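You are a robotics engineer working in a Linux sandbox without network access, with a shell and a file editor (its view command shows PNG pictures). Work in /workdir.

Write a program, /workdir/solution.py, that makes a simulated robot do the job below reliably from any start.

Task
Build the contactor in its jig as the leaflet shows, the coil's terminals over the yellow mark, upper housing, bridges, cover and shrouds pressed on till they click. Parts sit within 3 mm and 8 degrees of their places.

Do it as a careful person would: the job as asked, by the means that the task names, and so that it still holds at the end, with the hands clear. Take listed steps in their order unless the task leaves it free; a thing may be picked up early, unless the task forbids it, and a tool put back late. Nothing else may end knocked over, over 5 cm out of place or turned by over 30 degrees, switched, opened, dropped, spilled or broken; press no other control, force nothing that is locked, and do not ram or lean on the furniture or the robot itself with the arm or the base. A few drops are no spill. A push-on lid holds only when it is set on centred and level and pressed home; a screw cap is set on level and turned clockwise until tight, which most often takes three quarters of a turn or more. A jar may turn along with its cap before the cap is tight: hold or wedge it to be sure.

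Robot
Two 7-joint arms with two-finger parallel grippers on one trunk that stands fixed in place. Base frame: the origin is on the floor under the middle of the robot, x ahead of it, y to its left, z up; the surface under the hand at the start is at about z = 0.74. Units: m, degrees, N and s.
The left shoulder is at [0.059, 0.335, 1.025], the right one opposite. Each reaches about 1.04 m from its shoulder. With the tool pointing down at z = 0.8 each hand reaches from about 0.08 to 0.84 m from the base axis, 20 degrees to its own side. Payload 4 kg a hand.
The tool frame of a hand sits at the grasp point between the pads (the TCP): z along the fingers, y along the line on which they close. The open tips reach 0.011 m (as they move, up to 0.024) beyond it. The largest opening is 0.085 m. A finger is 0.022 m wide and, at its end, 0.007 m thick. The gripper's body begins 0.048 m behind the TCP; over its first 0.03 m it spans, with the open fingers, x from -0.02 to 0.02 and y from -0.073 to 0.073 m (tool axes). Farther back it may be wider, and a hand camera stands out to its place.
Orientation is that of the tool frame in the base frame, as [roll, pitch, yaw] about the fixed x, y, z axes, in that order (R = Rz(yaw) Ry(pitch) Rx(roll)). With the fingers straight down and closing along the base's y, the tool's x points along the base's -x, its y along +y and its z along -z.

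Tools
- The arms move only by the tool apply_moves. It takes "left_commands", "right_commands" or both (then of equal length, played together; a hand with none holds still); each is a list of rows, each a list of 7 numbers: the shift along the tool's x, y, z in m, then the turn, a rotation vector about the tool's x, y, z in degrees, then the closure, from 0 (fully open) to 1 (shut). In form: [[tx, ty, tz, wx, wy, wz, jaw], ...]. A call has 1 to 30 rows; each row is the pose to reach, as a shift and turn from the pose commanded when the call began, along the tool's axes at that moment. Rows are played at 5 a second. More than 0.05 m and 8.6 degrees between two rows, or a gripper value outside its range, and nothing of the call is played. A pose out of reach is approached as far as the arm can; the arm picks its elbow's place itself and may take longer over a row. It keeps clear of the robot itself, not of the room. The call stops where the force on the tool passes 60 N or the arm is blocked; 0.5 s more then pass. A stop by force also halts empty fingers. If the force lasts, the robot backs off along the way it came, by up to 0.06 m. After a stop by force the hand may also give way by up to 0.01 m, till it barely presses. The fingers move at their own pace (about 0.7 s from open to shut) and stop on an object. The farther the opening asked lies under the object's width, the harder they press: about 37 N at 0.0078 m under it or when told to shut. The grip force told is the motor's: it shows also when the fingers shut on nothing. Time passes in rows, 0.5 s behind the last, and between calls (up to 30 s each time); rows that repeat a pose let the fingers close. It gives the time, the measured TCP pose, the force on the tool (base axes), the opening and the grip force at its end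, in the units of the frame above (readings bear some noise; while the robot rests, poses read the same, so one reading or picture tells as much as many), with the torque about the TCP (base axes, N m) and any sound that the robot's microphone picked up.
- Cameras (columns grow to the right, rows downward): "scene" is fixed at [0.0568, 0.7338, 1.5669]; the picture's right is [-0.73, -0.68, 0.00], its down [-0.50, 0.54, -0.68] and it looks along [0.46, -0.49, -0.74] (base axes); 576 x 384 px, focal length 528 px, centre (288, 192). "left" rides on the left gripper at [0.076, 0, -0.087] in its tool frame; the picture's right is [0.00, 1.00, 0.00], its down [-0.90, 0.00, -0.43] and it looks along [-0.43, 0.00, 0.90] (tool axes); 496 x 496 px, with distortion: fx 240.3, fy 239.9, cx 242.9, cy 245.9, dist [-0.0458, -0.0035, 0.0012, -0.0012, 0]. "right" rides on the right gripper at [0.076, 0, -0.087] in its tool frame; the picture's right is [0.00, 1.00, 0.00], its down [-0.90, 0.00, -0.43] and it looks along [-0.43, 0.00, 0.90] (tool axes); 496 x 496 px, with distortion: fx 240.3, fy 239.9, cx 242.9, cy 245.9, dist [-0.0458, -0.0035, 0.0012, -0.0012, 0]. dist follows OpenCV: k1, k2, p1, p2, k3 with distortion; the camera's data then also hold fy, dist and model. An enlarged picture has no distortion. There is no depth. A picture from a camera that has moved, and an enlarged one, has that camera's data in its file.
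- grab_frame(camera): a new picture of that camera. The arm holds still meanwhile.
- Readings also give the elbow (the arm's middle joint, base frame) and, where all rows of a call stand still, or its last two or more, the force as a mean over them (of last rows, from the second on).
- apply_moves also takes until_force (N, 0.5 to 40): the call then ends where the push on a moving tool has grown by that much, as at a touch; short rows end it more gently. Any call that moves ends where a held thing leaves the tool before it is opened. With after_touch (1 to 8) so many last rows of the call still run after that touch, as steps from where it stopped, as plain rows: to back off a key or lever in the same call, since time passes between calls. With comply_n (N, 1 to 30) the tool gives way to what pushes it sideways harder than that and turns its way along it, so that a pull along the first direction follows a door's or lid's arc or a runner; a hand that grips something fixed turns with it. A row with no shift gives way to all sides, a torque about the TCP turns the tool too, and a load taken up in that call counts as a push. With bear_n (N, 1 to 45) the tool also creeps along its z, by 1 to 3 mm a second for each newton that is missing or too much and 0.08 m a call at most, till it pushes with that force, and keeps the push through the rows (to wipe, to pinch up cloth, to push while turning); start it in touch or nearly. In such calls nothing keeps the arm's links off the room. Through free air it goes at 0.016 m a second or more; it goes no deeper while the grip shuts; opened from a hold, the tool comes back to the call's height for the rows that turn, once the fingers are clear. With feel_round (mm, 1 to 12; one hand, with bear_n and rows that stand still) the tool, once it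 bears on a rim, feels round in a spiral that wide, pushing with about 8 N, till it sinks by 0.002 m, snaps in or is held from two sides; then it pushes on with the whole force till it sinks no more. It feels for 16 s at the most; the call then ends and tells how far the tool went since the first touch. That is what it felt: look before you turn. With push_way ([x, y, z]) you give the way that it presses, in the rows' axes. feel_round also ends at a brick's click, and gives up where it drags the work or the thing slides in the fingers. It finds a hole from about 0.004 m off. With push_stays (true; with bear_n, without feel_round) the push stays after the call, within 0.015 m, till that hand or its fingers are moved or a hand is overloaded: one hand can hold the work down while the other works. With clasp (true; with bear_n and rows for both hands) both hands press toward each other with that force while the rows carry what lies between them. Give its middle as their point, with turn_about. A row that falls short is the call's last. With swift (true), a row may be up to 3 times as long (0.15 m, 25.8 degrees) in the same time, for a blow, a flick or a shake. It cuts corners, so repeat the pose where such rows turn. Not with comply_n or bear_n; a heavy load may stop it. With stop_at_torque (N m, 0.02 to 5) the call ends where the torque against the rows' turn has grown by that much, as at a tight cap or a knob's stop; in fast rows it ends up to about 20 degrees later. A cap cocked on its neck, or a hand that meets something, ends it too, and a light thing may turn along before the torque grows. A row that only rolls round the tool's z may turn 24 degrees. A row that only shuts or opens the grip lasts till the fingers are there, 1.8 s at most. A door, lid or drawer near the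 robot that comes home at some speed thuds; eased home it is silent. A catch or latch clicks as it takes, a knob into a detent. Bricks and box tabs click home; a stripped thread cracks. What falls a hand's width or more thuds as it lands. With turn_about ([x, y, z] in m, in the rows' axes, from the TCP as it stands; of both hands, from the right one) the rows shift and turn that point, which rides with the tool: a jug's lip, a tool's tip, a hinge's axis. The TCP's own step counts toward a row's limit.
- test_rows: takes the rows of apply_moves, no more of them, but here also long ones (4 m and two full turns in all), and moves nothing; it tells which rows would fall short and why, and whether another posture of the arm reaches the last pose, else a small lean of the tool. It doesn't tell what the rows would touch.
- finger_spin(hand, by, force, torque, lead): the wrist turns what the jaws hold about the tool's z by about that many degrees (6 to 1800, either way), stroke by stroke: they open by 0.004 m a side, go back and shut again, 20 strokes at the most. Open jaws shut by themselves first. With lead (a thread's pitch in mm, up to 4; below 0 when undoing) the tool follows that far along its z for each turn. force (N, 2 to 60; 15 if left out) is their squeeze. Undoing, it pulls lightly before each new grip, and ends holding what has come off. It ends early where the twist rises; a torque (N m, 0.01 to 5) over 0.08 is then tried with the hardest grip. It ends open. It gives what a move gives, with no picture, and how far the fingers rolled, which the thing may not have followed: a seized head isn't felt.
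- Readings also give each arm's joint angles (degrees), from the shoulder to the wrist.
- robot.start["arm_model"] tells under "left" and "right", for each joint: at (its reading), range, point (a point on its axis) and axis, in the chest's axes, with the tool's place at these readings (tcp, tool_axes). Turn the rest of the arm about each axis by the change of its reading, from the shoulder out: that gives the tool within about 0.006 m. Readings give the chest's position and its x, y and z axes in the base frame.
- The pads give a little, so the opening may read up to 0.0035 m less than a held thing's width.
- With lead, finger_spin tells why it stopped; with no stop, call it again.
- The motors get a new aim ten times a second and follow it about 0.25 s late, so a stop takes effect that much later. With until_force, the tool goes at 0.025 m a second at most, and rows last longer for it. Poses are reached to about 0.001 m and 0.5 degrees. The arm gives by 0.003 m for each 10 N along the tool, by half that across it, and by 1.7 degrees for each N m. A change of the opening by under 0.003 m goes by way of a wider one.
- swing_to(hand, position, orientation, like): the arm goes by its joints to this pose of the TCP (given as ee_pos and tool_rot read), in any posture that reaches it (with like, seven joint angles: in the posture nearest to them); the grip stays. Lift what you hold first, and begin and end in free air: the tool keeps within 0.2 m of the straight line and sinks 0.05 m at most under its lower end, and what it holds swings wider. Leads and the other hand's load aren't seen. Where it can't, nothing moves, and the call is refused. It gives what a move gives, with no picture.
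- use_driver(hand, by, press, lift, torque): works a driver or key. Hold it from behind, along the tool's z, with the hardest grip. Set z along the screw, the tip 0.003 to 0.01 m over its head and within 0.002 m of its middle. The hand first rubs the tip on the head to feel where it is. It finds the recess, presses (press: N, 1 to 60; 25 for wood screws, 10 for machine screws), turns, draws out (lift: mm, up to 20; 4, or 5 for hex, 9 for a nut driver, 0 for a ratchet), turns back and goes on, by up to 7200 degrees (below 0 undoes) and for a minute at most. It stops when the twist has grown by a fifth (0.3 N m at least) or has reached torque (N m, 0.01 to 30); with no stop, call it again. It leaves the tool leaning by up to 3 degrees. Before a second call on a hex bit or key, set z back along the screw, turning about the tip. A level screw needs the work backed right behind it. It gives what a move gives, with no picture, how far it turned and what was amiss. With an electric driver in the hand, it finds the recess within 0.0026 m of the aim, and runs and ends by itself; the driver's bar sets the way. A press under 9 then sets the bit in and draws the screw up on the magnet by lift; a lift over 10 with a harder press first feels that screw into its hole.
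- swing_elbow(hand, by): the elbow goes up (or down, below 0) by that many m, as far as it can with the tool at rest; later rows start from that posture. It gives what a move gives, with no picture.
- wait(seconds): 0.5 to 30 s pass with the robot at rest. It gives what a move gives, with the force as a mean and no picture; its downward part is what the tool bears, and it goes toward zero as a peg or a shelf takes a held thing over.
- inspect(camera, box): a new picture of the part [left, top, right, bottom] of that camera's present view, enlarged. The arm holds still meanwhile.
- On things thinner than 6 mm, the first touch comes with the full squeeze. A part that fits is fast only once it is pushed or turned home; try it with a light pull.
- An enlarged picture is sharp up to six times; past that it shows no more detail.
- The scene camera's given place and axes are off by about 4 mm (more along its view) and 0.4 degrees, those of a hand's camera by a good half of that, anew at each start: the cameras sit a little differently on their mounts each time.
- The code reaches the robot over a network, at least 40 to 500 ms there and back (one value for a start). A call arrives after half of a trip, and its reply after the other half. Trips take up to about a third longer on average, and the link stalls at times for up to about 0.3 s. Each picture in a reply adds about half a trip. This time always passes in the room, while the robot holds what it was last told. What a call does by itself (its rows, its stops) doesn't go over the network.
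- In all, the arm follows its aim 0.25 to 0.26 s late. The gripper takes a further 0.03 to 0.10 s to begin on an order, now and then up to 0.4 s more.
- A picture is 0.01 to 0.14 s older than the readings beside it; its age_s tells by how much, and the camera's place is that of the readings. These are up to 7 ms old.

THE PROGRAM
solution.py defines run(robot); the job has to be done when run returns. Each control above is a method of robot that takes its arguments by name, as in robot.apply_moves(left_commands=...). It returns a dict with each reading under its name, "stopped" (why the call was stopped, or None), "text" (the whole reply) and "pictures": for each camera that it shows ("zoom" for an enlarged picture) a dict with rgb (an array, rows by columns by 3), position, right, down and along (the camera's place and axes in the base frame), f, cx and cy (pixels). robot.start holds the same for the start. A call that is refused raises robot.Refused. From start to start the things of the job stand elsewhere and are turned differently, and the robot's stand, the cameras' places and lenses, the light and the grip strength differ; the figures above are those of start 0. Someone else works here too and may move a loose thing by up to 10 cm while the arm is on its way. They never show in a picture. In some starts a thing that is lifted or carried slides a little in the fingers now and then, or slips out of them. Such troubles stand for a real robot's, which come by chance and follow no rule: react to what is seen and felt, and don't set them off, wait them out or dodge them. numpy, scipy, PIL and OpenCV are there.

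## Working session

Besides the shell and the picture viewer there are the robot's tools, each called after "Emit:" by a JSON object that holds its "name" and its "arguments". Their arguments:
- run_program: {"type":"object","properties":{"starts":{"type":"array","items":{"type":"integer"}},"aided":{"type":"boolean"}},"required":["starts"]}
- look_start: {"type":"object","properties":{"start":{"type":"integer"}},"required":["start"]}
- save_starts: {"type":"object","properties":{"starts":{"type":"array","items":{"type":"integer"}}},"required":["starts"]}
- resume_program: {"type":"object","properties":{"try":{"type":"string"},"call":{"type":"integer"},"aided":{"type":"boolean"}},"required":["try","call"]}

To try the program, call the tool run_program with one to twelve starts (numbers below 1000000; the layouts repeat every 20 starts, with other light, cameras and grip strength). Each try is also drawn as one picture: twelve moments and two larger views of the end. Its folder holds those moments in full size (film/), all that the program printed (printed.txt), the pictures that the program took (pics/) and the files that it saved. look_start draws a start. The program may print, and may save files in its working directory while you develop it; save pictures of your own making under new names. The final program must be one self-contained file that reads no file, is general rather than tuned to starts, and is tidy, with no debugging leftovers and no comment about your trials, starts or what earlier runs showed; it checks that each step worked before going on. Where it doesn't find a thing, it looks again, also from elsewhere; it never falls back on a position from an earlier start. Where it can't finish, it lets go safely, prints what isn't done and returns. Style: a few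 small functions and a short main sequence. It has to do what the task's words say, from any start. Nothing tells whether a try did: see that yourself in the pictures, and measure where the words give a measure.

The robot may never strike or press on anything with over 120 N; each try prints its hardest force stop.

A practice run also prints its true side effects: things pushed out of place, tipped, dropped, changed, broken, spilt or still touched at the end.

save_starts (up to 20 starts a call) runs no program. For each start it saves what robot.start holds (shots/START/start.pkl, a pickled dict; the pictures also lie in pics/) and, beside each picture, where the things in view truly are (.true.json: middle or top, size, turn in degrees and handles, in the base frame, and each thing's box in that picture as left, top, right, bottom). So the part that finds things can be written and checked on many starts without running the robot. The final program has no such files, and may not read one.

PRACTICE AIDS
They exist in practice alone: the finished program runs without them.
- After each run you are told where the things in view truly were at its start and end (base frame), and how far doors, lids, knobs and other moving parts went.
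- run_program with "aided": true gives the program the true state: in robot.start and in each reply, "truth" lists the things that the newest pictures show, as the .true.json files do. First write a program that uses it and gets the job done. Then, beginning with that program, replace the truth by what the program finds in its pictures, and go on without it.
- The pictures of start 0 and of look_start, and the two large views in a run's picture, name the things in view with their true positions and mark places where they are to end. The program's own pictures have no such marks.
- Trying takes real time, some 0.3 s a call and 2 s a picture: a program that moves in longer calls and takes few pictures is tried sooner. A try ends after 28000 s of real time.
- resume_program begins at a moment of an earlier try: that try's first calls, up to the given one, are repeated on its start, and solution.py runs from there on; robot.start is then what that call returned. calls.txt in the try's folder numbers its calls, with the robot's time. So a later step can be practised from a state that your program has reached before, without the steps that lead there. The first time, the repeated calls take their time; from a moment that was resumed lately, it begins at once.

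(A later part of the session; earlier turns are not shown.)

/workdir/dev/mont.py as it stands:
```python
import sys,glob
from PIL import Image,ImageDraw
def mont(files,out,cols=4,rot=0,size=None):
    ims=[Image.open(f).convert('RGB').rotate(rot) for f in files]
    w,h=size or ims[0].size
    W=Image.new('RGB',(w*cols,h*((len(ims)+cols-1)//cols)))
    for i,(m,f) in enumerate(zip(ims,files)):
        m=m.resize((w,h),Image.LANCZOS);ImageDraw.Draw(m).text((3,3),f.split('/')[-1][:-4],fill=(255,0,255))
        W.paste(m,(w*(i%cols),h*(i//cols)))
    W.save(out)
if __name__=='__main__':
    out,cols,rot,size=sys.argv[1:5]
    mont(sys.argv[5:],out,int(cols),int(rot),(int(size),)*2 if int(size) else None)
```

View /workdir/runs/039_start338/film.png

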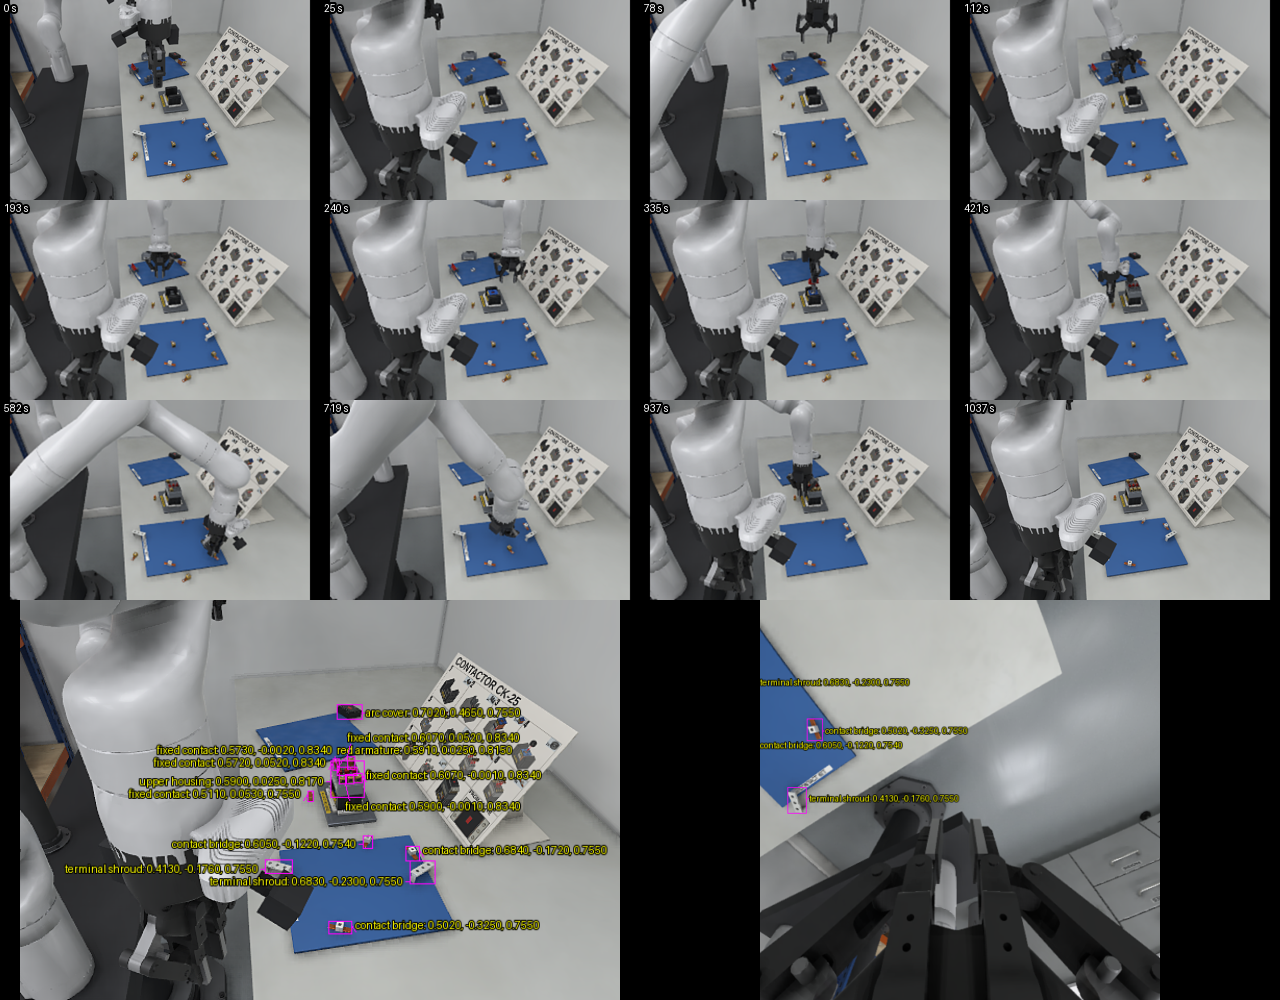

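```bash
cd /workdir && ls runs/039_start338/pics | tail -30 && tail -70 runs/039_start338/calls.txt | cut -c1-200; cat dev/fin.py; cat dev/zs.py
```

```text
631_zoom.json
631_zoom.png
633_zoom.json
633_zoom.png
635_zoom.json
635_zoom.png
637_zoom.json
637_zoom.png
639_zoom.json
639_zoom.png
641_zoom.json
641_zoom.png
643_zoom.json
643_zoom.png
645_zoom.json
645_zoom.png
647_zoom.json
647_zoom.png
650_zoom.json
650_zoom.png
652_zoom.json
652_zoom.png
654_zoom.json
654_zoom.png
656_zoom.json
656_zoom.png
658_zoom.json
658_zoom.png
660_zoom.json
660_zoom.png
543 844.2 s apply_moves
544 845.0 s apply_moves
545 845.8 s apply_moves
546 846.5 s apply_moves
547 847.3 s apply_moves
548 848.8 s apply_moves
549 849.8 s apply_moves
550 851.7 s apply_moves
551 851.8 s inspect
552 853.6 s apply_moves
553 853.7 s inspect
554 858.7 s apply_moves
555 862.8 s apply_moves
556 862.9 s inspect
557 864.7 s apply_moves
558 864.8 s inspect
559 874.9 s apply_moves
560 874.9 s inspect
561 876.8 s apply_moves
562 876.9 s inspect
563 886.7 s apply_moves
564 886.8 s inspect
565 888.8 s apply_moves
566 888.9 s inspect
567 899.5 s apply_moves
568 899.6 s inspect
569 901.6 s apply_moves
570 901.7 s inspect
571 911.5 s apply_moves
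572 911.6 s inspect
573 913.4 s apply_moves
574 913.5 s inspect
575 922.8 s apply_moves
576 922.9 s inspect
577 925.2 s apply_moves
578 925.3 s inspect
579 935.0 s apply_moves
580 935.1 s inspect
581 937.4 s apply_moves
582 937.5 s inspect
583 947.0 s apply_moves
584 947.1 s inspect
585 949.4 s apply_moves
586 949.5 s inspect
587 959.3 s apply_moves
588 959.4 s inspect
589 961.7 s apply_moves
590 961.8 s inspect
591 971.8 s apply_moves
592 971.9 s inspect
593 974.1 s apply_moves
594 974.2 s inspect
595 984.1 s apply_moves
596 984.2 s inspect
597 986.7 s apply_moves
598 986.8 s inspect
599 996.7 s apply_moves
600 996.8 s inspect
601 999.0 s apply_moves
602 999.1 s inspect
603 1009.0 s apply_moves
604 1009.1 s inspect
605 1011.4 s apply_moves
606 1011.5 s inspect
607 1021.6 s apply_moves
608 1021.7 s inspect
609 1024.0 s apply_moves
610 1024.1 s inspect
611 1036.2 s apply_moves
612 1037.1 s swing_elbow
"""offline harness for runs of the final build (no log): poses from the pictures' own data"""
import sys;sys.path.insert(0,'/workdir/dev')
from off import *
class Fin:
    def __init__(s,run):
        s.dir='/workdir/runs/'+run;s.F=sorted(glob.glob(s.dir+'/pics/*zoom.png'),key=lambda f:int(f.split('/')[-1].split('_')[0]))
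        s.h={}
        for side in ('left','right'):
            h=fake_hand(side);p=tools.load(s.dir+f'/pics/000_{side}.png')['rgb'].reshape(-1,3);h.white=np.median(p[p[:,1]>=np.percentile(p[:,1],60)],axis=0);h.mount=MOUNT;s.h[side]=h
    def view(s,n,side):
        p=tools.load(s.F[n-1]);C=np.eye(4);C[:3,:3]=Rotation.from_matrix(np.c_[p['right'],p['down'],p['along']]).as_matrix();C[:3,3]=p['position']*1000
        h=s.h[side];h.pose=C@inv(MOUNT);v=View(h,p);v.n=n;return v
    def survey(s,n):
        return [s.view(n+k,'left') for k in range(9)]+[s.view(n+10+k,'right') for k in range(9)],[s.view(n+9,'left'),s.view(n+19,'right')]
    def bench(s):
        B=Bench.__new__(Bench);B.hands=list(s.h.values());B.leaflet,B.mats,B.built,B.loose,B.misses=None,[],[],[],[]
        tiles,wide=s.survey(1);B.find_furniture(tiles,wide)
        for side,n in (('right',21),('left',29)):
            h=s.h[side];jig=B.built[0];V=[t for t in tiles if t.hand is h and t.off_middle([jig.middle])<.9]+[s.view(n+k,side) for k in range(8)]
            B.built[0]=calibrate(h,V,jig);print(side,between(MOUNT,h.mount),B.built[0])
        B.refit_mats(tiles);B.take_stock(tiles);return B
def load_bench(R,f):
    D=pickle.load(open(f,'rb'))
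    for k,h in R.h.items(): h.mount=D['mount'][k]
    B=Bench.__new__(Bench);B.hands=list(R.h.values());F,B.built,B.loose=([Thing(*t) for t in L] for L in D['things']);B.leaflet,B.mats,B.misses=F[0],F[1:],[];return B
import sys,glob
sys.path.insert(0,'/workdir/dev')
from mont import mont
from PIL import Image,ImageDraw
run=sys.argv[1];cols=int(sys.argv[2]);size=int(sys.argv[3])
F=sorted(glob.glob(f'/workdir/runs/{run}/pics/*zoom.png'),key=lambda f:int(f.split('/')[-1].split('_')[0]))
N=[]
for a in sys.argv[4:]:
    if '-' in a: x,y=map(int,a.split('-'));N+=list(range(x,y+1))
    else: N.append(int(a))
W=Image.new('RGB',(size*cols,size*((len(N)+cols-1)//cols)))
for i,n in enumerate(N):
    m=Image.open(F[n-1]).convert('RGB').point(lambda v:255*(v/255)**.75).resize((size,size),Image.LANCZOS);ImageDraw.Draw(m).text((3,3),f'#{n}',fill=(255,0,255))
    W.paste(m,(size*(i%cols),size*(i//cols)))
W.save('/tmp/z.png')
```

```bash
cd /workdir && wc -l src/* && cat src/g_job.py
```

```text
  128 src/a_geom.py
  186 src/b_shapes.py
  308 src/c_vision.py
  250 src/d_hand.py
  194 src/e_bench.py
  136 src/f_plan.py
  366 src/g_job.py
 1568 total
# ------------------------------------------------------------------ handling

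CLICKING = "housing", "bridge", "cover", "shroud"
NUDGES = (0, 0), (0, 1), (0, -1), (1, 0), (-1, 0), (2, 0), (-2, 0)


def screens_of(things):
    return [(thing.shape.boxes, thing.pose) for thing in things]


def between_pads(held, grasp):
    """A part's pose in the tool's axes, once the pads have turned it square and pushed it to their middle."""
    pinched = held @ grasp.centre
    square = twist([0, 0, 0, *turning(pinched[:3, 1], np.eye(3)[1])]) @ pinched
    return put(square, pinched[:3, 3] * [1, 0, 1]) @ inv(grasp.centre)


def aside(view, a, b):
    """How far apart two things' middles are across a view."""
    return norm(np.cross(a.middle - b.middle, unit(a.middle - view.camera[:3, 3])))


def let_go(hand, gap=RELEASE):
    """Open the fingers a little and draw them back."""
    hand.set_opening(hand.width + gap)
    hand.load = NOTHING
    hand.slide(hand.pose @ frame(z=-40))


def holding(move):
    return len(move.hand.load) > 0 and move.hand.width > move.grasp.width - 4


def approach(bench, part, move):
    """Bring the open hand over a part and look whether it still lies there."""
    hand = bench.use(move.hand)
    top = carry(inv(move.hold), part.shape.corners)[:, 2].min()
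    hand.opening = min(FULL, move.grasp.width + GAP)
    hand.travel(move.start @ move.hold @ frame(z=top - tip_reach(hand.opening) - 14), bench.things())
    view = hand.picture_of(part.middle, part.shape.radius + 8)
    screens = [(finger_boxes(hand.width), hand.pose), *screens_of(bench.things(but=part))]
    seen = Thing(part.name, *refine([view], part.shape, move.start, screens=screens))
    note("last look", seen.score, aside(view, seen, part))
    if seen.score < 0.35 or aside(view, seen, part) > 2:
        part.score = 0
        raise Trouble("the %s is no longer where it was" % part.name)


def pick(bench, part, move):
    """Take a part and lift it."""
    hand, at = move.hand, move.start @ move.hold
    bench.tried.append(move.start @ move.grasp.centre)
    approach(bench, part, move)
    if not hand.slide(at, 6, until_force=6)["stopped"]:
        hand.settle(at, 0.6)
    move.held = between_pads(inv(hand.pose) @ move.start, move.grasp)
    if norm(between(at, hand.pose)[:3]) < 3:
        hand.set_opening(0)
    note("picked", hand.width, move.grasp.width, hand.force, between(at, hand.pose))
    if abs(hand.width - move.grasp.width) > 3.5:
        if hand.width < move.grasp.width:
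            bench.misses.append(Thing(part.name, part.pose))
        let_go(hand, GAP * (hand.width < move.grasp.width + GAP - 2))
        raise Trouble("the fingers missed the %s" % part.name)
    bench.loose.remove(part)
    bench.move, hand.load = move, carry(move.held, lattice(part.shape.bounds, 8))
    move.strips = strips(move)
    if hand.slide(shifted(hand.pose, 24 * UP), 12)["stopped"]:
        raise Trouble("the %s was not lifted" % part.name)


def strips(move):
    """Strips of a picture of the held part, 20 mm long, that cross its edges the way that it could slide."""
    hand, part = move.hand, Thing(move.grasp.name, move.hand.pose @ move.held)
    view = hand.picture_of(part.middle, part.shape.radius + 12)
    LOG[-1].update(held=move.held.tolist(), name=part.name, grip=move.grasp.width)
    points = carry(part.pose, part.shape.edges)
    useful = abs(part.shape.along @ move.held[1, :3]) > 0.6
    useful &= ~view.screened(points, [(finger_boxes(move.grasp.width), hand.pose), *screens_of([part])])
    points = carry(inv(view.camera), points[useful] if useful.any() else points)
    lines = view.pixels(points[:, None] + np.outer(np.linspace(-10, 10, 101), [0, 1, 0]))
    slope = norm(cv2.Sobel(view.blurred(0.25 * view.f / points[:, 2].mean()), -1, 0, 1), axis=2)
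    return cv2.remap(slope / (slope + 0.04), np.float32(lines), None, cv2.INTER_LINEAR)


def check_grip(move):
    """Make sure that the part still lies in the fingers as it did when they shut."""
    if not holding(move):
        raise Trouble("the %s has slipped out" % move.grasp.name)
    match = cv2.matchTemplate(strips(move), move.strips[:, 40:61], cv2.TM_CCOEFF_NORMED)[0]
    note("in hand", move.hand.width, (match.argmax() - 40) / 5, match.max(), match[36:45].max())
    if match[35:46].max() < max(0.15, match.max() - 0.05):
        raise Trouble("the %s has slid in the fingers" % move.grasp.name)


def set_down(bench, move):
    """Set the held part down at the move's goal."""
    hand = move.hand
    hand.travel(shifted(move.goal, 20 * UP) @ inv(move.held), bench.things())
    hand.slide(shifted(hand.pose, -32 * UP), 2, until_force=3)
    note("set down", between(move.goal, hand.pose @ move.held), hand.force)
    bench.loose.append(Thing(move.grasp.name, hand.pose @ move.held, 1))
    bench.loose[-1].tipped = bench.loose[-1].tilt > 10
    let_go(hand, GAP)


def ease_down(hand, seated, step=0.4):
    """Go down to a pose and a little past it, so softly that no catch is levered open; gives whether it clicked."""
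    snaps = hand.heard.count("snap")
    hand.slide(shifted(seated, 1.5 * UP), step, until_force=min(6 * step, 5))
    for _ in range(120):
        note("   step", (hand.pose - seated)[:3, 3], hand.force)
        if hand.heard.count("snap") > snaps or hand.force[2] > 5.5 or (seated - hand.pose)[2, 3] > 3:
            break
        hand.slide(shifted(hand.pose, -0.5 * UP))
    return hand.heard.count("snap") > snaps


def insert(bench, move, depth, slack):
    """Feel the held part into its seat and, if it clicks, press it home; gives whether it surely has latched."""
    hand, clicks = move.hand, move.grasp.name in CLICKING
    hand.travel(shifted(move.goal, (depth + 12) * UP) @ inv(move.held), bench.things())
    for nudge in NUDGES:
        check_grip(move)
        seated = move.goal @ inv(move.held) @ frame(*nudge)
        hand.settle(shifted(seated, (depth + 2) * UP), 0.3)
        clicked = ease_down(hand, seated, max(0.4, depth / 27))
        height = (hand.pose @ move.held - move.goal)[2, 3]
        note("down", nudge, between(move.goal, hand.pose @ move.held), hand.force)
        if height < slack and (clicked or not clicks):
            let_go(hand)
            return clicks and height < 3
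        hand.slide(shifted(hand.pose, (depth + 6 - height) * UP), 10)
    raise Trouble("the %s does not go in" % move.grasp.name)


def hover(bench, part, tips, opening, height):
    """Bring a hand to a height over a place for its fingertips, in a part's axes; gives the hand and that pose."""
    hand = bench.nearest_hand(part.middle)
    hand.opening = opening
    tcp = tips + UP * tip_reach(opening)
    at = min((part.pose @ frame(*tcp, yaw, roll=180) for yaw in (0, 180)), key=hand.strain)
    hand.travel(shifted(at, height * UP), bench.things())
    hand.settle(shifted(at, height * UP))
    return hand, at


def press(bench, part):
    """Press a part home: the housing held by its sides, any other with both fingertips on its top."""
    width, top = np.ptp(part.shape.bounds[1]), part.shape.bounds[2, 1]
    if part.name == "housing":
        hand, at = hover(bench, part, (0, 0, 26), width + GAP, 45)
        if not hand.slide(at, 2, until_force=3)["stopped"]:
            hand.settle(at, 0.3)
            hand.set_opening(0)
            ease_down(hand, at)
        let_go(hand, GAP)
    else:
        outward = -0.15 * between(part.pose, bench.built[0].pose)[0]  # clear of the cover
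        hand, at = hover(bench, part, (outward, 0, top), width - 7, 10)
        ease_down(hand, shifted(at, -2 * UP))
        hand.settle(shifted(at, 12 * UP), 3)
    note("pressed", part)


def clear_spot(bench, hand, part):
    """A spot on a mat with room for the part, handy for the hand and near to the jig and the part."""
    spots = np.vstack([carry(mat.pose, lattice((-75, 75, -90, 95, 8, 8), 15)) for mat in bench.mats])
    room = -np.max([thing.depth_of(spots) for thing in bench.things(but=part) if thing.name != "mat"], axis=0)
    far = np.maximum(norm(spots - hand.shoulder, axis=1), 620)
    far += (norm(spots - bench.built[0].middle, axis=1) + norm(spots - part.middle, axis=1)) / 4
    return spots[np.argmin(far / 5 - np.minimum(room, 70 + part.shape.radius))]


def rests(bench, hand, part):
    """Ways to set a part down, upright or on the way there and handy for the next grasp, as (cost, pose)."""
    shape, spot, goals = part.shape, clear_spot(bench, hand, part), []
    for (moves, up, useful), yaw in product(ladder(part.name), range(0, 360, 20)):
        settled = lying(shape, up, yaw, spot)
        cost = 150 * moves + min(effort(hand, settled, grasp, 56) for grasp in useful)
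        for tipped in landings(shape, up, part.pose[2, :3]) if cost < np.inf else ():
            pose = settled @ twist([0, 0, 0, *turning(tipped, up)])
            lift = spot[2] - carry(pose, shape.corners)[:, 2].min()
            goals.append((cost + angle(up, tipped) / 2, shifted(pose, lift * UP)))
    return goals


def recover(bench):
    """After a mishap, set down what a hand still holds, or note where it lost the part."""
    move = bench.move
    if move is None or not len(move.hand.load):
        return
    hand, part = move.hand, Thing(move.grasp.name, move.hand.pose @ move.held)
    bench.shaken = True
    if holding(move):
        hand.slide(shifted(hand.pose, 24 * UP), 12)
        move.goal = min(rests(bench, hand, part), key=lambda goal: goal[0] + effort(hand, goal[1], move.grasp, 56))[1]
        return set_down(bench, move)
    note("lost", part, hand.width)
    let_go(hand, move.grasp.width)
    back = (move.start - part.pose)[:2, 3]
    spot = part.pose[:2, 3] + unit(back) * min(norm(back), 50)  # the hand stops some way past where the part fell
    bench.loose.append(Thing(part.name, put(part.pose, [*spot, TABLE])))


# ------------------------------------------------------------------ the job

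# The leaflet's steps: the part, what it sits on and where, how far it slides in, and the height under which it is in.
Step = namedtuple("Step", "name host place depth slack")
STEPS = [Step("core", "base", frame(z=5.2), 45, 2.6),
         Step("bobbin", "core", frame(z=9.9), 21, 6),
         Step("spring", "bobbin", frame(z=29.9), 3, 1.7),
         Step("armature", "bobbin", frame(z=23.9), 18, 3.5),
         Step("housing", "base", frame(z=46), 46, 7),
         *(Step("contact", "housing", frame(35 * side, y, 30.4, 90 + 90 * side), 6, 1.2)
           for y in (-17, 17, 0) for side in (1, -1)),
         *(Step("bridge", "armature", frame(0, y, 45.3), 8, 7) for y in (0, -17, 17)),
         Step("cover", "housing", frame(z=37.2), 15, 7),
         *(Step("shroud", "housing", frame(35.3 * side, 0, 30.4), 12, 7) for side in (1, -1))]
TRIES = 14


def seat_for(bench, step):
    """Where a step's part belongs, by where the last look at the jig shows the part that it sits on."""
    jig, host = bench.built[0], next(thing for thing in bench.built if thing.name == step.host)
    if host is not jig:
        seen = refine(bench.last_look, host.shape, host.pose, CLOSE[2:], screens_of(bench.things()), confined(UP))[0]
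        note("host", host.name, between(host.pose, seen))
        if norm(between(host.pose, seen)) < 4:
            host.pose = seen
    seat = host.pose @ step.place
    if step.name in ("bobbin", "armature"):  # these must pass both their loose host and the housings
        return shifted(seat, 0.4 * (jig.pose - seat)[:3, 3] * [1, 1, 0])
    return seat


def sits(part, seat):
    """Whether a part is within 2.5 mm and 7 degrees of a seat."""
    turn = min(norm(between(goal, part.pose)[3:]) for goal in alike(part.name, seat))
    near = norm(part.middle - Thing(part.name, seat).middle) < 2.5
    return near and (part.tilt if part.shape.turns > 2 else turn) < 7


def shows(views, part, screens):
    """Whether pictures show a part where it is thought to be."""
    seen, level = (judged(views, part.name, part.pose, CLOSE, screens, stiffness) for stiffness in (FREE, confined(UP)))
    note("placed", part.name, seen.score, between(part.pose, seen.pose))
    return any(fit.score > max(0.33, seen.score - 0.03) and sits(fit, part.pose) for fit in (seen, level))


def check_seats(bench, hand, parts):
    """Look at the work; those of the parts that are not in their places count as loose, and their steps as open."""
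    top = [*bench.built[0].pose[:2, 3], bench.built[-1].middle[2] - 5]
    bench.last_look = bench.look_at(hand, np.array(top), 56)
    LOG[-1].update(seat=bench.built[-1].pose.tolist(), name=bench.built[-1].name)
    for part in parts:
        if not shows(bench.last_look, part, screens_of(bench.things(but=part))):
            print("The %s does not seem to sit in its place." % part.name)
            bench.built.remove(part)
            bench.loose.append(part)
            bench.todo.insert(0, part.step)


def review(bench, hand):
    """After a mishap, check the parts that lie open on top of the work and have no catch."""
    exposed = [part for part in bench.built[1:] if part.name == bench.built[-1].name and part.name not in CLICKING]
    if exposed:
        check_seats(bench, hand, exposed)
    bench.shaken = False


def open_catches(bench):
    """How many of the fitted parts that click have not been heard to, or have been heard to pop open again."""
    heard = "".join(hand.heard for hand in bench.hands)
    return sum(part.name in CLICKING for part in bench.built) - heard.count("snap") + heard.count("pop")


def relatch(bench):
    """While a catch is open, press on those parts that click and can be reached."""
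    covered = any(part.name == "cover" for part in bench.built)
    for part in bench.built:
        if open_catches(bench) > 0 and part.name in CLICKING and not (covered and part.name == "bridge"):
            attempt(press, bench, part)


def finish_step(bench, hand, seat, sure):
    """Count the next step's part as fitted and, unless a click or a close look has shown that, check it."""
    part = Thing(bench.todo[0].name, seat, 1)
    part.step = bench.todo.pop(0)
    bench.built.append(part)
    check_seats(bench, hand, [] if sure else [part])
    relatch(bench)


def fit(bench, step):
    """Fetch a step's part and fit it, or else set it down so that the next grasp can."""
    recover(bench)
    seat, part = seat_for(bench, step), bench.locate(step.name)
    hand = bench.nearest_hand(part.middle)
    if sits(part, seat):
        if part.name in CLICKING:
            press(bench, part)
        bench.loose.remove(part)
        return finish_step(bench, hand, seat, True)
    if bench.shaken and norm((part.middle - bench.built[0].middle)[:2]) > 60:
        review(bench, hand)
        if bench.todo[0] is not step:
            return
    direct = not bench.shaken and plan(bench, hand, part, [(0, goal) for goal in alike(part.name, seat)], 40)
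    move = direct or plan(bench, hand, part, rests(bench, hand, part), 42)
    note("plan", bool(direct), move and (move.hand.side, move.cost, move.grasp.width, carry(move.hold, [UP * tip_reach(move.grasp.width)]), angle(move.hold[:3, 2], -UP), angle(move.goal[:3, 2], UP)))
    part.failures += 1
    if move is None:
        raise Trouble("there is no room to grasp the %s" % part.name)
    pick(bench, part, move)
    if direct:
        finish_step(bench, hand, seat, insert(bench, move, step.depth, step.slack))
    else:
        set_down(bench, move)


def attempt(action, bench, *arguments):
    """Do something and tell what goes wrong, so that the hands can let go and get clear whatever it is."""
    try:
        action(bench, *arguments)
    except Exception as trouble:
        note("TB", "" if isinstance(trouble, Trouble) else __import__("traceback").format_exc())
        print("Trouble:", trouble)


def prepare(bench):
    tiles, wide = bench.survey()
    bench.find_furniture(tiles, wide)
    for hand in bench.hands[::-1]:
        bench.calibrate(bench.use(hand), tiles)
    bench.refit_mats(tiles)
    bench.take_stock(tiles)
    note(bench.built, [between(MOUNT, h.mount) for h in bench.hands], [(p.name, p.score) for p in bench.loose])


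def build(bench):
    prepare(bench)
    tries = Counter()
    while bench.todo and tries[len(bench.todo)] < TRIES and bench.vain_searches < len(SURVEYS):
        if not tries[len(bench.todo)]:
            note("==", len(bench.built) - 1, bench.todo[0].name, CLOCK[0])
            bench.tried = []
        tries[len(bench.todo)] += 1
        attempt(fit, bench, bench.todo[0])


def clear_away(bench):
    for hand in bench.hands:
        hand.park(bench.things())


def run(robot):
    bench = Bench(robot, STEPS)
    for action in build, recover, clear_away:
        attempt(action, bench)
    if bench.todo:
        print("Not fitted:", ", ".join(step.name for step in bench.todo))
    if open_catches(bench) > 0:
        print("A catch has not been heard to click.")
    elif not bench.todo:
        print("The contactor is built.")
```

```bash
cd /workdir && ls runs/039_start338/pics/*zoom.png | wc -l; cat src/f_plan.py; cat src/e_bench.py
```

```text
169
# ------------------------------------------------------------------ grasps

# For each part, the axes along which the fingers may close, each with the box that they then pinch.
GRIPS = {
    "core": [(1, (-6.7, 6.7, -6.7, 6.7, 0, 29.5)), (0, (-25.8, 25.8, -6.7, 6.7, 0, 29.5))],
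    "bobbin": [(1, (-13.2, 13.2, -23.1, 21, 17, 29.8)), (0, (-17.9, 17.9, -16.9, 16.9, 0, 29.8))],
    "spring": [(1, (-5, 5, -12.4, 12.4, 0, 12)), (2, (-12.4, 12.4, -12.4, 12.4, 0, 12))],
    "armature": [(1, (-4.5, 4.5, -21.8, 21.8, 31.6, 45.3)), (0, (-4.5, 4.5, -4.8, 4.8, 31.6, 45.3)),
                 (0, (-25.6, 25.6, -6.5, 6.5, 0.3, 26.6)), (1, (-25.6, 25.6, -6.5, 6.5, 0.3, 26.6))],
    "housing": [(1, (-44, 44, -28, 28, 0, 37.2)), (2, (-22.4, 22.4, -25.4, 25.4, 0, 41.2))],
    "contact": [(1, (-6.8, 6.8, -5.9, 5.9, 0, 14.4)), (0, (-6.8, 6.8, -5.9, 5.9, 0, 14.4))],
    "bridge": [(1, (-6, 6, -6, 6, 0, 13.2)), (0, (-6, 6, -6, 6, 0, 13.2)), (0, (-19.5, 19.5, -4.3, 4.3, 0.9, 4.1))],
    "cover": [(1, (-26.3, 26.3, -27.8, 27.8, 0, 21.8)), (0, (-26.3, 26.3, -27.8, 27.8, 0, 21.8))],
    "shroud": [(1, (-8, 8, -27.9, 27.9, 13, 22.7)), (0, (-8, 8, -27.9, 27.9, 18.4, 22.7))],
}
GAP, RELEASE = 11, 5


class Grasp:
    """A way to turn the tool against a part, and the places on its faces where the fingers may then pinch it."""

    def __init__(self, name, axis, box, sign, pitch):
        box, across = np.reshape(box, (3, 2)), sign * np.eye(3)[axis]
        along = twist([0, 0, 0, *across * pitch])[:3, :3] @ (-UP if axis < 2 else np.eye(3)[0])
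        self.name, self.width = name, np.ptp(box[axis])
        self.centre = frame(*box.mean(1))
        self.centre[:3, :3] = np.c_[np.cross(across, along), across, along]
        self.face = carry(inv(self.centre), lattice(box, np.where(across, 1e4, 1)))

    @cached_property
    def holds(self):
        """Tool poses in the part's axes that pinch nothing else of it, and a cost for each."""
        x, _, z = self.face.T
        tips = lattice((-12, 12, 0, 0, z.min() + 4, min(z.max() + 2, z.min() + 25)), (3, 1, 1.2))
        area = ((abs(x - tips[:, :1]) < 10.5) & (z < tips[:, 2:] - 1)).sum(1) / 2.3
        poses = np.array([self.centre @ frame(*tip - UP * tip_reach(self.width)) for tip in tips])
        shape = SHAPES[self.name]
        room = -depth_in(carry(poses, hand_points(self.width + 3)).reshape(-1, 3), shape.hull)
        room = room.reshape(len(poses), -1).min(1)
        pierced = depth_in(carry(inv(poses), shape.edges).reshape(-1, 3), finger_boxes(self.width + 3)) > 0
        good = (area > 25) & (room > 0.6) & ~pierced.reshape(len(poses), -1).any(1)
        return poses[good], 600 / area[good] + 0.5 * abs(tips[good, 0]) + 9 / np.minimum(room[good], 1.5) - 6

    def slant(self, pose, lean):
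        """A cost for how the tool slants with the part at a pose; infinite where it leans by more than so much."""
        at = pose @ self.centre
        leaning, roll = angle(at[:3, 2], -UP), abs(at[2, 1])
        return leaning / 5 + 20 * roll + 200 * max(0, roll - 0.5) if leaning <= lean and roll < 0.7 else np.inf

    def crowding(self, pose, gap, things):
        """A cost for each hold, by the room that the open and the shut hand have with the part at a pose."""
        points = np.vstack([hand_points(self.width + gap), finger_points(self.width)])
        room = clearance(carry(pose @ self.holds[0], points), things, 4)
        return np.where(room > 0.6, 9 / np.maximum(room, 0.6) - 2.25, np.inf)


@cache
def grasps(name):
    return [Grasp(name, axis, box, sign, pitch) for axis, box in GRIPS[name]
            for sign in (1, -1) for pitch in np.arange(0, 360, 7.5)]


class Move:
    """A hand takes a part, seen as lying at the start, by a hold and sets it at a goal."""

    def __init__(self, hand, grasp, hold, start, goal, cost):
        self.hand, self.grasp, self.hold, self.start, self.goal, self.cost = hand, grasp, hold, start, goal, cost


def alike(name, pose):
    """The poses in which a part looks the same."""
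    return [pose @ frame(yaw=yaw) for yaw in np.arange(0, 360, 360 / SHAPES[name].turns)]


def effort(hand, pose, grasp, lean):
    """A cost for the arm's posture and the tool's slant with a part at a pose."""
    at, slant = pose @ grasp.centre @ frame(z=-20), grasp.slant(pose, lean)
    return slant if slant == np.inf else slant + max(hand.strain(at), hand.strain(shifted(at, 55 * UP)))


def plan(bench, hand, part, goals, lean):
    """The cheapest move of a part to one of the goals, given as (cost, pose), unlike those tried before; or None."""
    def repeats(at):
        return sum(norm(between(at, tried)) < 20 for tried in bench.tried)

    best, things = Move(hand, None, None, None, None, np.inf), bench.things(but=part)
    options = [(effort(hand, start, grasp, 56) + 25 * repeats(start @ grasp.centre), start, grasp)
               for start, grasp in product(alike(part.name, part.pose)[:6], grasps(part.name))]
    for first, start, grasp in sorted(options, key=lambda option: option[0]):
        if first >= best.cost or not len(grasp.holds[0]):
            continue
        ends = [(extra + effort(hand, goal, grasp, lean), goal) for extra, goal in goals]
        ends.sort(key=lambda end: end[0])
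        if first + ends[0][0] + grasp.holds[1].min() < best.cost:
            taking = first + grasp.holds[1] + grasp.crowding(start, GAP, things)
            for last, goal in ends[:8]:
                if last + taking.min() < best.cost:
                    costs = last + taking + grasp.crowding(goal, RELEASE, things)
                    if costs.min() < best.cost:
                        best = Move(hand, grasp, grasp.holds[0][costs.argmin()], start, goal, costs.min())
    return best if best.grasp else None


def lying(shape, up, yaw, spot):
    """The pose of a shape that lies on a spot with a direction up."""
    pose = frame(yaw=yaw) @ raised(up)
    return shifted(pose, spot - [*carry(pose, [shape.middle])[0, :2], carry(pose, shape.corners)[:, 2].min()])


def landings(shape, up, now):
    """Directions up, tipped toward the present one, from which a shape that is let go settles with the first up."""
    for tip in (0, 10, 20) if angle(up, now) > 25 else (0,):
        tipped, less, more = (twist([0, 0, 0, *unit(turning(up, now)) * (tip + by)])[:3, :3] @ up for by in (0, 7, 8))
        if tip == 0 or shape.height(more) > shape.height(less):
            yield tipped


@cache
def ladder(name):
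    """The ways that a part can lie: how many moves stand it up, the direction up, and the grasps for the first move."""
    def free(grasp, up, lean):
        pose = lying(shape, up, 0, TABLE * UP)
        return grasp.slant(pose, lean) < np.inf and len(grasp.holds[0]) > 0 and grasp.crowding(pose, GAP, []) < np.inf

    shape = SHAPES[name]
    rungs = [(0, UP, [grasp for grasp in grasps(name) if np.any(free(grasp, UP, 20))])]
    for moves in (1, 2, 3):
        better = [up for _, up, _ in rungs]
        for up in shape.ups[(shape.ups @ np.transpose(better)).max(1) < 0.999]:
            goals = [tipped for goal in better for tipped in landings(shape, goal, up)]
            useful = [grasp for grasp in grasps(name) if np.any(taken := free(grasp, up, 53))
                      and any(np.any(taken & free(grasp, goal, 42)) for goal in goals)]
            rungs += [(moves, up, useful)] if useful else []
    return rungs


# ------------------------------------------------------------------ the bench

# The loose parts: how many there are, how far they may lie tilted, and the least score of a close look.
Kind = namedtuple("Kind", "count tilt score")
KIT = {"core": Kind(1, 18, 0.32), "bobbin": Kind(1, 18, 0.32), "spring": Kind(1, 30, 0.44),
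       "armature": Kind(1, 18, 0.32), "housing": Kind(1, 18, 0.41), "contact": Kind(6, 180, 0.34),
       "bridge": Kind(3, 60, 0.38), "cover": Kind(1, 18, 0.44), "shroud": Kind(2, 18, 0.37)}

WHOLE_TABLE = lattice((260, 900, -620, 620, TABLE, TABLE), 40)
SURVEYS = 0, -90, 70  # how far the pictures of the table are moved after each search in vain
# Views of the jig: the hand's turn and lean, and where the jig is in the tool's axes.
CALIBRATION = [(-90, 0, (10, 85, 120)), (-90, 0, (10, -85, 120)), (-30, 0, (40, 0, 290)), (0, 18, (-10, 0, 110)),
               (0, 0, (110, 0, 110)), (90, 0, (10, 85, 120)), (90, 0, (10, -85, 120)), (90, 22, (70, 20, 130))]


class Bench:
    """What stands on the table, as far as the hands have seen it."""

    def __init__(self, robot, steps):
        self.hands, self.move = [Hand(robot, "left"), Hand(robot, "right")], None
        self.todo, self.shaken, self.vain_searches = list(steps), False, 0
        self.leaflet, self.mats, self.built, self.loose = None, [], [], []
        self.last_look, self.misses, self.tried = [], [], []

    def things(self, but=None):
        return [thing for thing in [self.leaflet, *self.mats, *self.built, *self.loose] if thing and thing is not but]

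    def use(self, hand):
        """Get the other hand out of this one's way."""
        for other in self.hands:
            if other is not hand:
                other.park(self.things())
        return hand

    def tile(self, hand, x, y):
        """A picture of a patch of the table from above the leaflet's height."""
        point = np.array([x, y, TABLE])
        poses = hand.vantage(point, [(52, 0, 315)], self.things(), headings=range(-60, 61, 20))
        return [hand.view_from(pose, point, 160, self.things()) for pose in poses]

    def survey(self):
        """Pictures of the whole table, and one wide picture of the far side from each hand."""
        tiles, wide, offset = [], [], SURVEYS[self.vain_searches]
        for hand in self.hands:
            self.use(hand)
            for row, y in enumerate((525, 315, 105)):
                for x in (360, 560, 760)[::(-1) ** row]:
                    tiles += self.tile(hand, x + offset, (y + offset) * hand.sign)
            wide.append(hand.picture([0, 0, 496, 496]))
        return tiles, wide

    def find_furniture(self, tiles, wide):
        def facing(roll, step):
            return np.array([frame(yaw=yaw, roll=roll) for yaw in np.arange(-116, -63, step)])

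        places = lattice((550, 950, -400, 400, TABLE, TABLE), 25)
        pose = scan_large(wide, "leaflet", facing(60.5, 2), places, 5)[0].pose
        self.leaflet = judged(wide, "leaflet", pose, (12, 9, 6, 4, 3), stiffness=confined(pose[2, :3]))
        mats = scan_large(tiles, "mat", facing(0, 2), lattice((375, 750, -500, 500, TABLE, TABLE), 25), 4)
        for mat in mats[0], next(mat for mat in mats if norm(mat.middle - mats[0].middle) > 300):
            self.mats.append(judged(tiles, "mat", mat.pose, (6, 4, 3, 2), stiffness=confined(UP)))
        places = lattice((400, 720, -280, 280, TABLE, TABLE), 40)
        self.built = scan(tiles, "base", places, 0, False, 3)[:1]

    def calibrate(self, hand, tiles):
        """Look at the jig from several sides and heights, to learn how the hand's camera sits on its mount."""
        jig = self.built[0]
        views = [tile for tile in tiles if tile.hand is hand and tile.off_middle([jig.middle]) < 0.9]
        ahead = bearing(jig.middle - hand.shoulder)
        for turn, lean, spot in CALIBRATION:
            headings = ahead + turn * hand.sign + np.array([-15, 0, 15])
            for pose in hand.vantage(jig.middle, [spot], self.things(), (lean, lean + 8, lean + 16), headings):
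                views.append(hand.view_from(pose, jig.middle, 90, self.things()))
        self.built[0] = calibrate(hand, views, jig)

    def refit_mats(self, tiles):
        for mat in self.mats:
            fits = [refine(tiles, mat.shape, mat.pose @ frame(*way), (4, 3, 2, 1.5), stiffness=confined(UP))
                    for way in lattice((-5, 5, -5, 5, 0, 0), 5)]
            mat.pose = max(fits, key=lambda fit: fit[1])[0]

    def on_table(self, places):
        """Those of the places on the table that nothing known stands on."""
        return places[np.all([thing.depth_of(places + 10 * UP) < (-12 if thing.name == "leaflet" else 10)
                              for thing in self.things() if thing.name != "mat"], axis=0)]

    def on_work(self):
        """Places on the jig and on what is built in it."""
        points = carry(self.built[0].pose, lattice((-72, 72, -48, 48, -2, 110), (24, 24, 4)))
        solid = np.any([thing.hull_depth_of(points) > -1 for thing in self.built], axis=0)
        return points[solid & ~np.roll(solid, -1)]

    def stands_free(self, part):
        """Whether a part seems to lie clear of the known things."""
        return all(thing.depth_of(part.column).max() < -3 for thing in [self.leaflet, *self.built, *self.loose])

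    def twins(self, part):
        """The fitted parts of the same kind."""
        return [thing for thing in self.built if thing.name == part.name]

    def is_possible(self, part):
        """Whether a part is neither a fitted one of its kind, nor sunk in the work, nor where grasps found nothing."""
        sunk = np.max([thing.hull_depth_of(carry(part.pose, part.shape.edges)) for thing in self.built], axis=0) > 2
        fitted = any(twin.depth_of([part.middle]) > 0 for twin in self.twins(part))
        misses = sum(miss.name == part.name and norm(miss.middle - part.middle) < 6 for miss in self.misses)
        return sunk.mean() < 0.25 and not fitted and misses < 3

    def doubtful(self, part):
        """Whether the letters of a mat's label, or a fitted part of the same kind, could pass for this part."""
        spots = [carry(inv(mat.pose), [part.middle])[0] for mat in self.mats]
        on_label = any(abs(x) < 62 and abs(y + 130) < 10 for x, y, _ in spots)
        return (on_label and part.name in ("core", "spring", "shroud")
                or any(twin.depth_of(part.column).max() > -5 for twin in self.twins(part)))

    def candidates(self, tiles, names, places, tipped=False):
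        """Parts of these names that seem to lie at the places, the likeliest first; if tipped, on any face."""
        screens = [(self.leaflet.shape.hull, self.leaflet.pose)]
        passes = [(tiles, False)]
        if tipped:  # a label's rims and letters would pass for parts that lie on their sides
            labels = [carry(mat.pose, lattice((-62, 62, -138, -123, 8, 8), 200)) for mat in self.mats]
            passes.append(([tile.painted_over(labels) for tile in tiles], True))
        found = [Thing(name, part.pose, part.score, tipped) for name, (views, any_face) in product(names, passes)
                 for part in scan(views, name, places, KIT[name].tilt, any_face, 10 + 4 * KIT[name].count, screens)]
        likely = [part for part in found if part.score > 0.4]
        return sorted(likely, key=lambda part: self.doubtful(part) / 6 - part.score)

    def take_stock(self, tiles):
        """Find the loose parts, the plainest to see first."""
        for names in ("armature", "bobbin", "cover", "housing"), ("bridge", "contact", "spring", "shroud"), ("core",):
            for part in self.candidates(tiles, names, self.on_table(WHOLE_TABLE)):
                known = sum(other.name == part.name for other in self.loose)
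                if known < KIT[part.name].count and self.stands_free(part):
                    self.loose.append(part)

    def look_at(self, hand, point, radius):
        """Two close pictures of a ball around a point, from different sides."""
        for farther in np.array([1, 1.5, 2.2]) * max(1, radius / 60):
            poses = hand.vantage(point, [(15, 65, 85 * farther), (70, -60, 90 * farther)], self.things())
            if poses:
                return [hand.view_from(pose, point, radius, self.things()) for pose in poses]
        raise Trouble("the %s hand finds no place to look from" % hand.side)

    def nearest_hand(self, point):
        return self.use(min(self.hands, key=lambda hand: norm(point - hand.shoulder)))

    def measure(self, part):
        """Correct a part's pose by a close look; gives whether it is there."""
        views = self.look_at(self.nearest_hand(part.middle), part.middle, part.shape.radius + 18)
        seen = pin_down(views, part, KIT[part.name].tilt, self.mats, self.twins(part))
        note("close", part, seen)
        there = seen.score > KIT[part.name].score and self.is_possible(seen)
        if there:
            part.pose, part.score = seen.pose, seen.score
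            self.loose = [part] + [other for other in self.loose
                                   if other is not part and part.depth_of(other.column).max() < 0]
        return there

    def haunts(self, point):
        """Tiles, places and a test for a missing part: around a point, on the free table, on the work, anywhere."""
        if point is not None:
            places = lattice((-120, 120, -120, 120, TABLE, TABLE), 40) + point * [1, 1, 0]
            yield self.tile(self.nearest_hand(point), *point[:2]), self.on_table(places), self.stands_free
        tiles = self.survey()[0]
        yield tiles, self.on_table(WHOLE_TABLE), self.stands_free
        yield tiles, self.on_work(), self.is_possible
        yield tiles, WHOLE_TABLE, self.is_possible

    def search(self, name, point):
        """Find a missing part, however it lies."""
        for tiles, places, plausible in self.haunts(point):
            tried = []
            note("search", name, point, len(tiles), len(places))
            for part in self.candidates(tiles, [name], places, True):
                if len(tried) < 4 and plausible(part) and all(norm(part.middle - spot) > 12 for spot in tried):
                    tried.append(part.middle)
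                    if self.measure(part):
                        return part
        self.vain_searches += 1
        raise Trouble("no %s is to be seen" % name)

    def locate(self, name):
        """A loose part of this name, measured closely: one that was lost, else the nearest to the jig."""
        def turn_of(part):
            return part.failures * 1000 + norm(part.middle - self.built[0].middle) if part.score > 0 else 0

        part = min((part for part in self.loose if part.name == name), key=turn_of, default=None)
        if part is None:
            return self.search(name, None)
        if part.score > 0 and self.measure(part):
            return part
        self.loose.remove(part)
        return self.search(name, part.middle)
```

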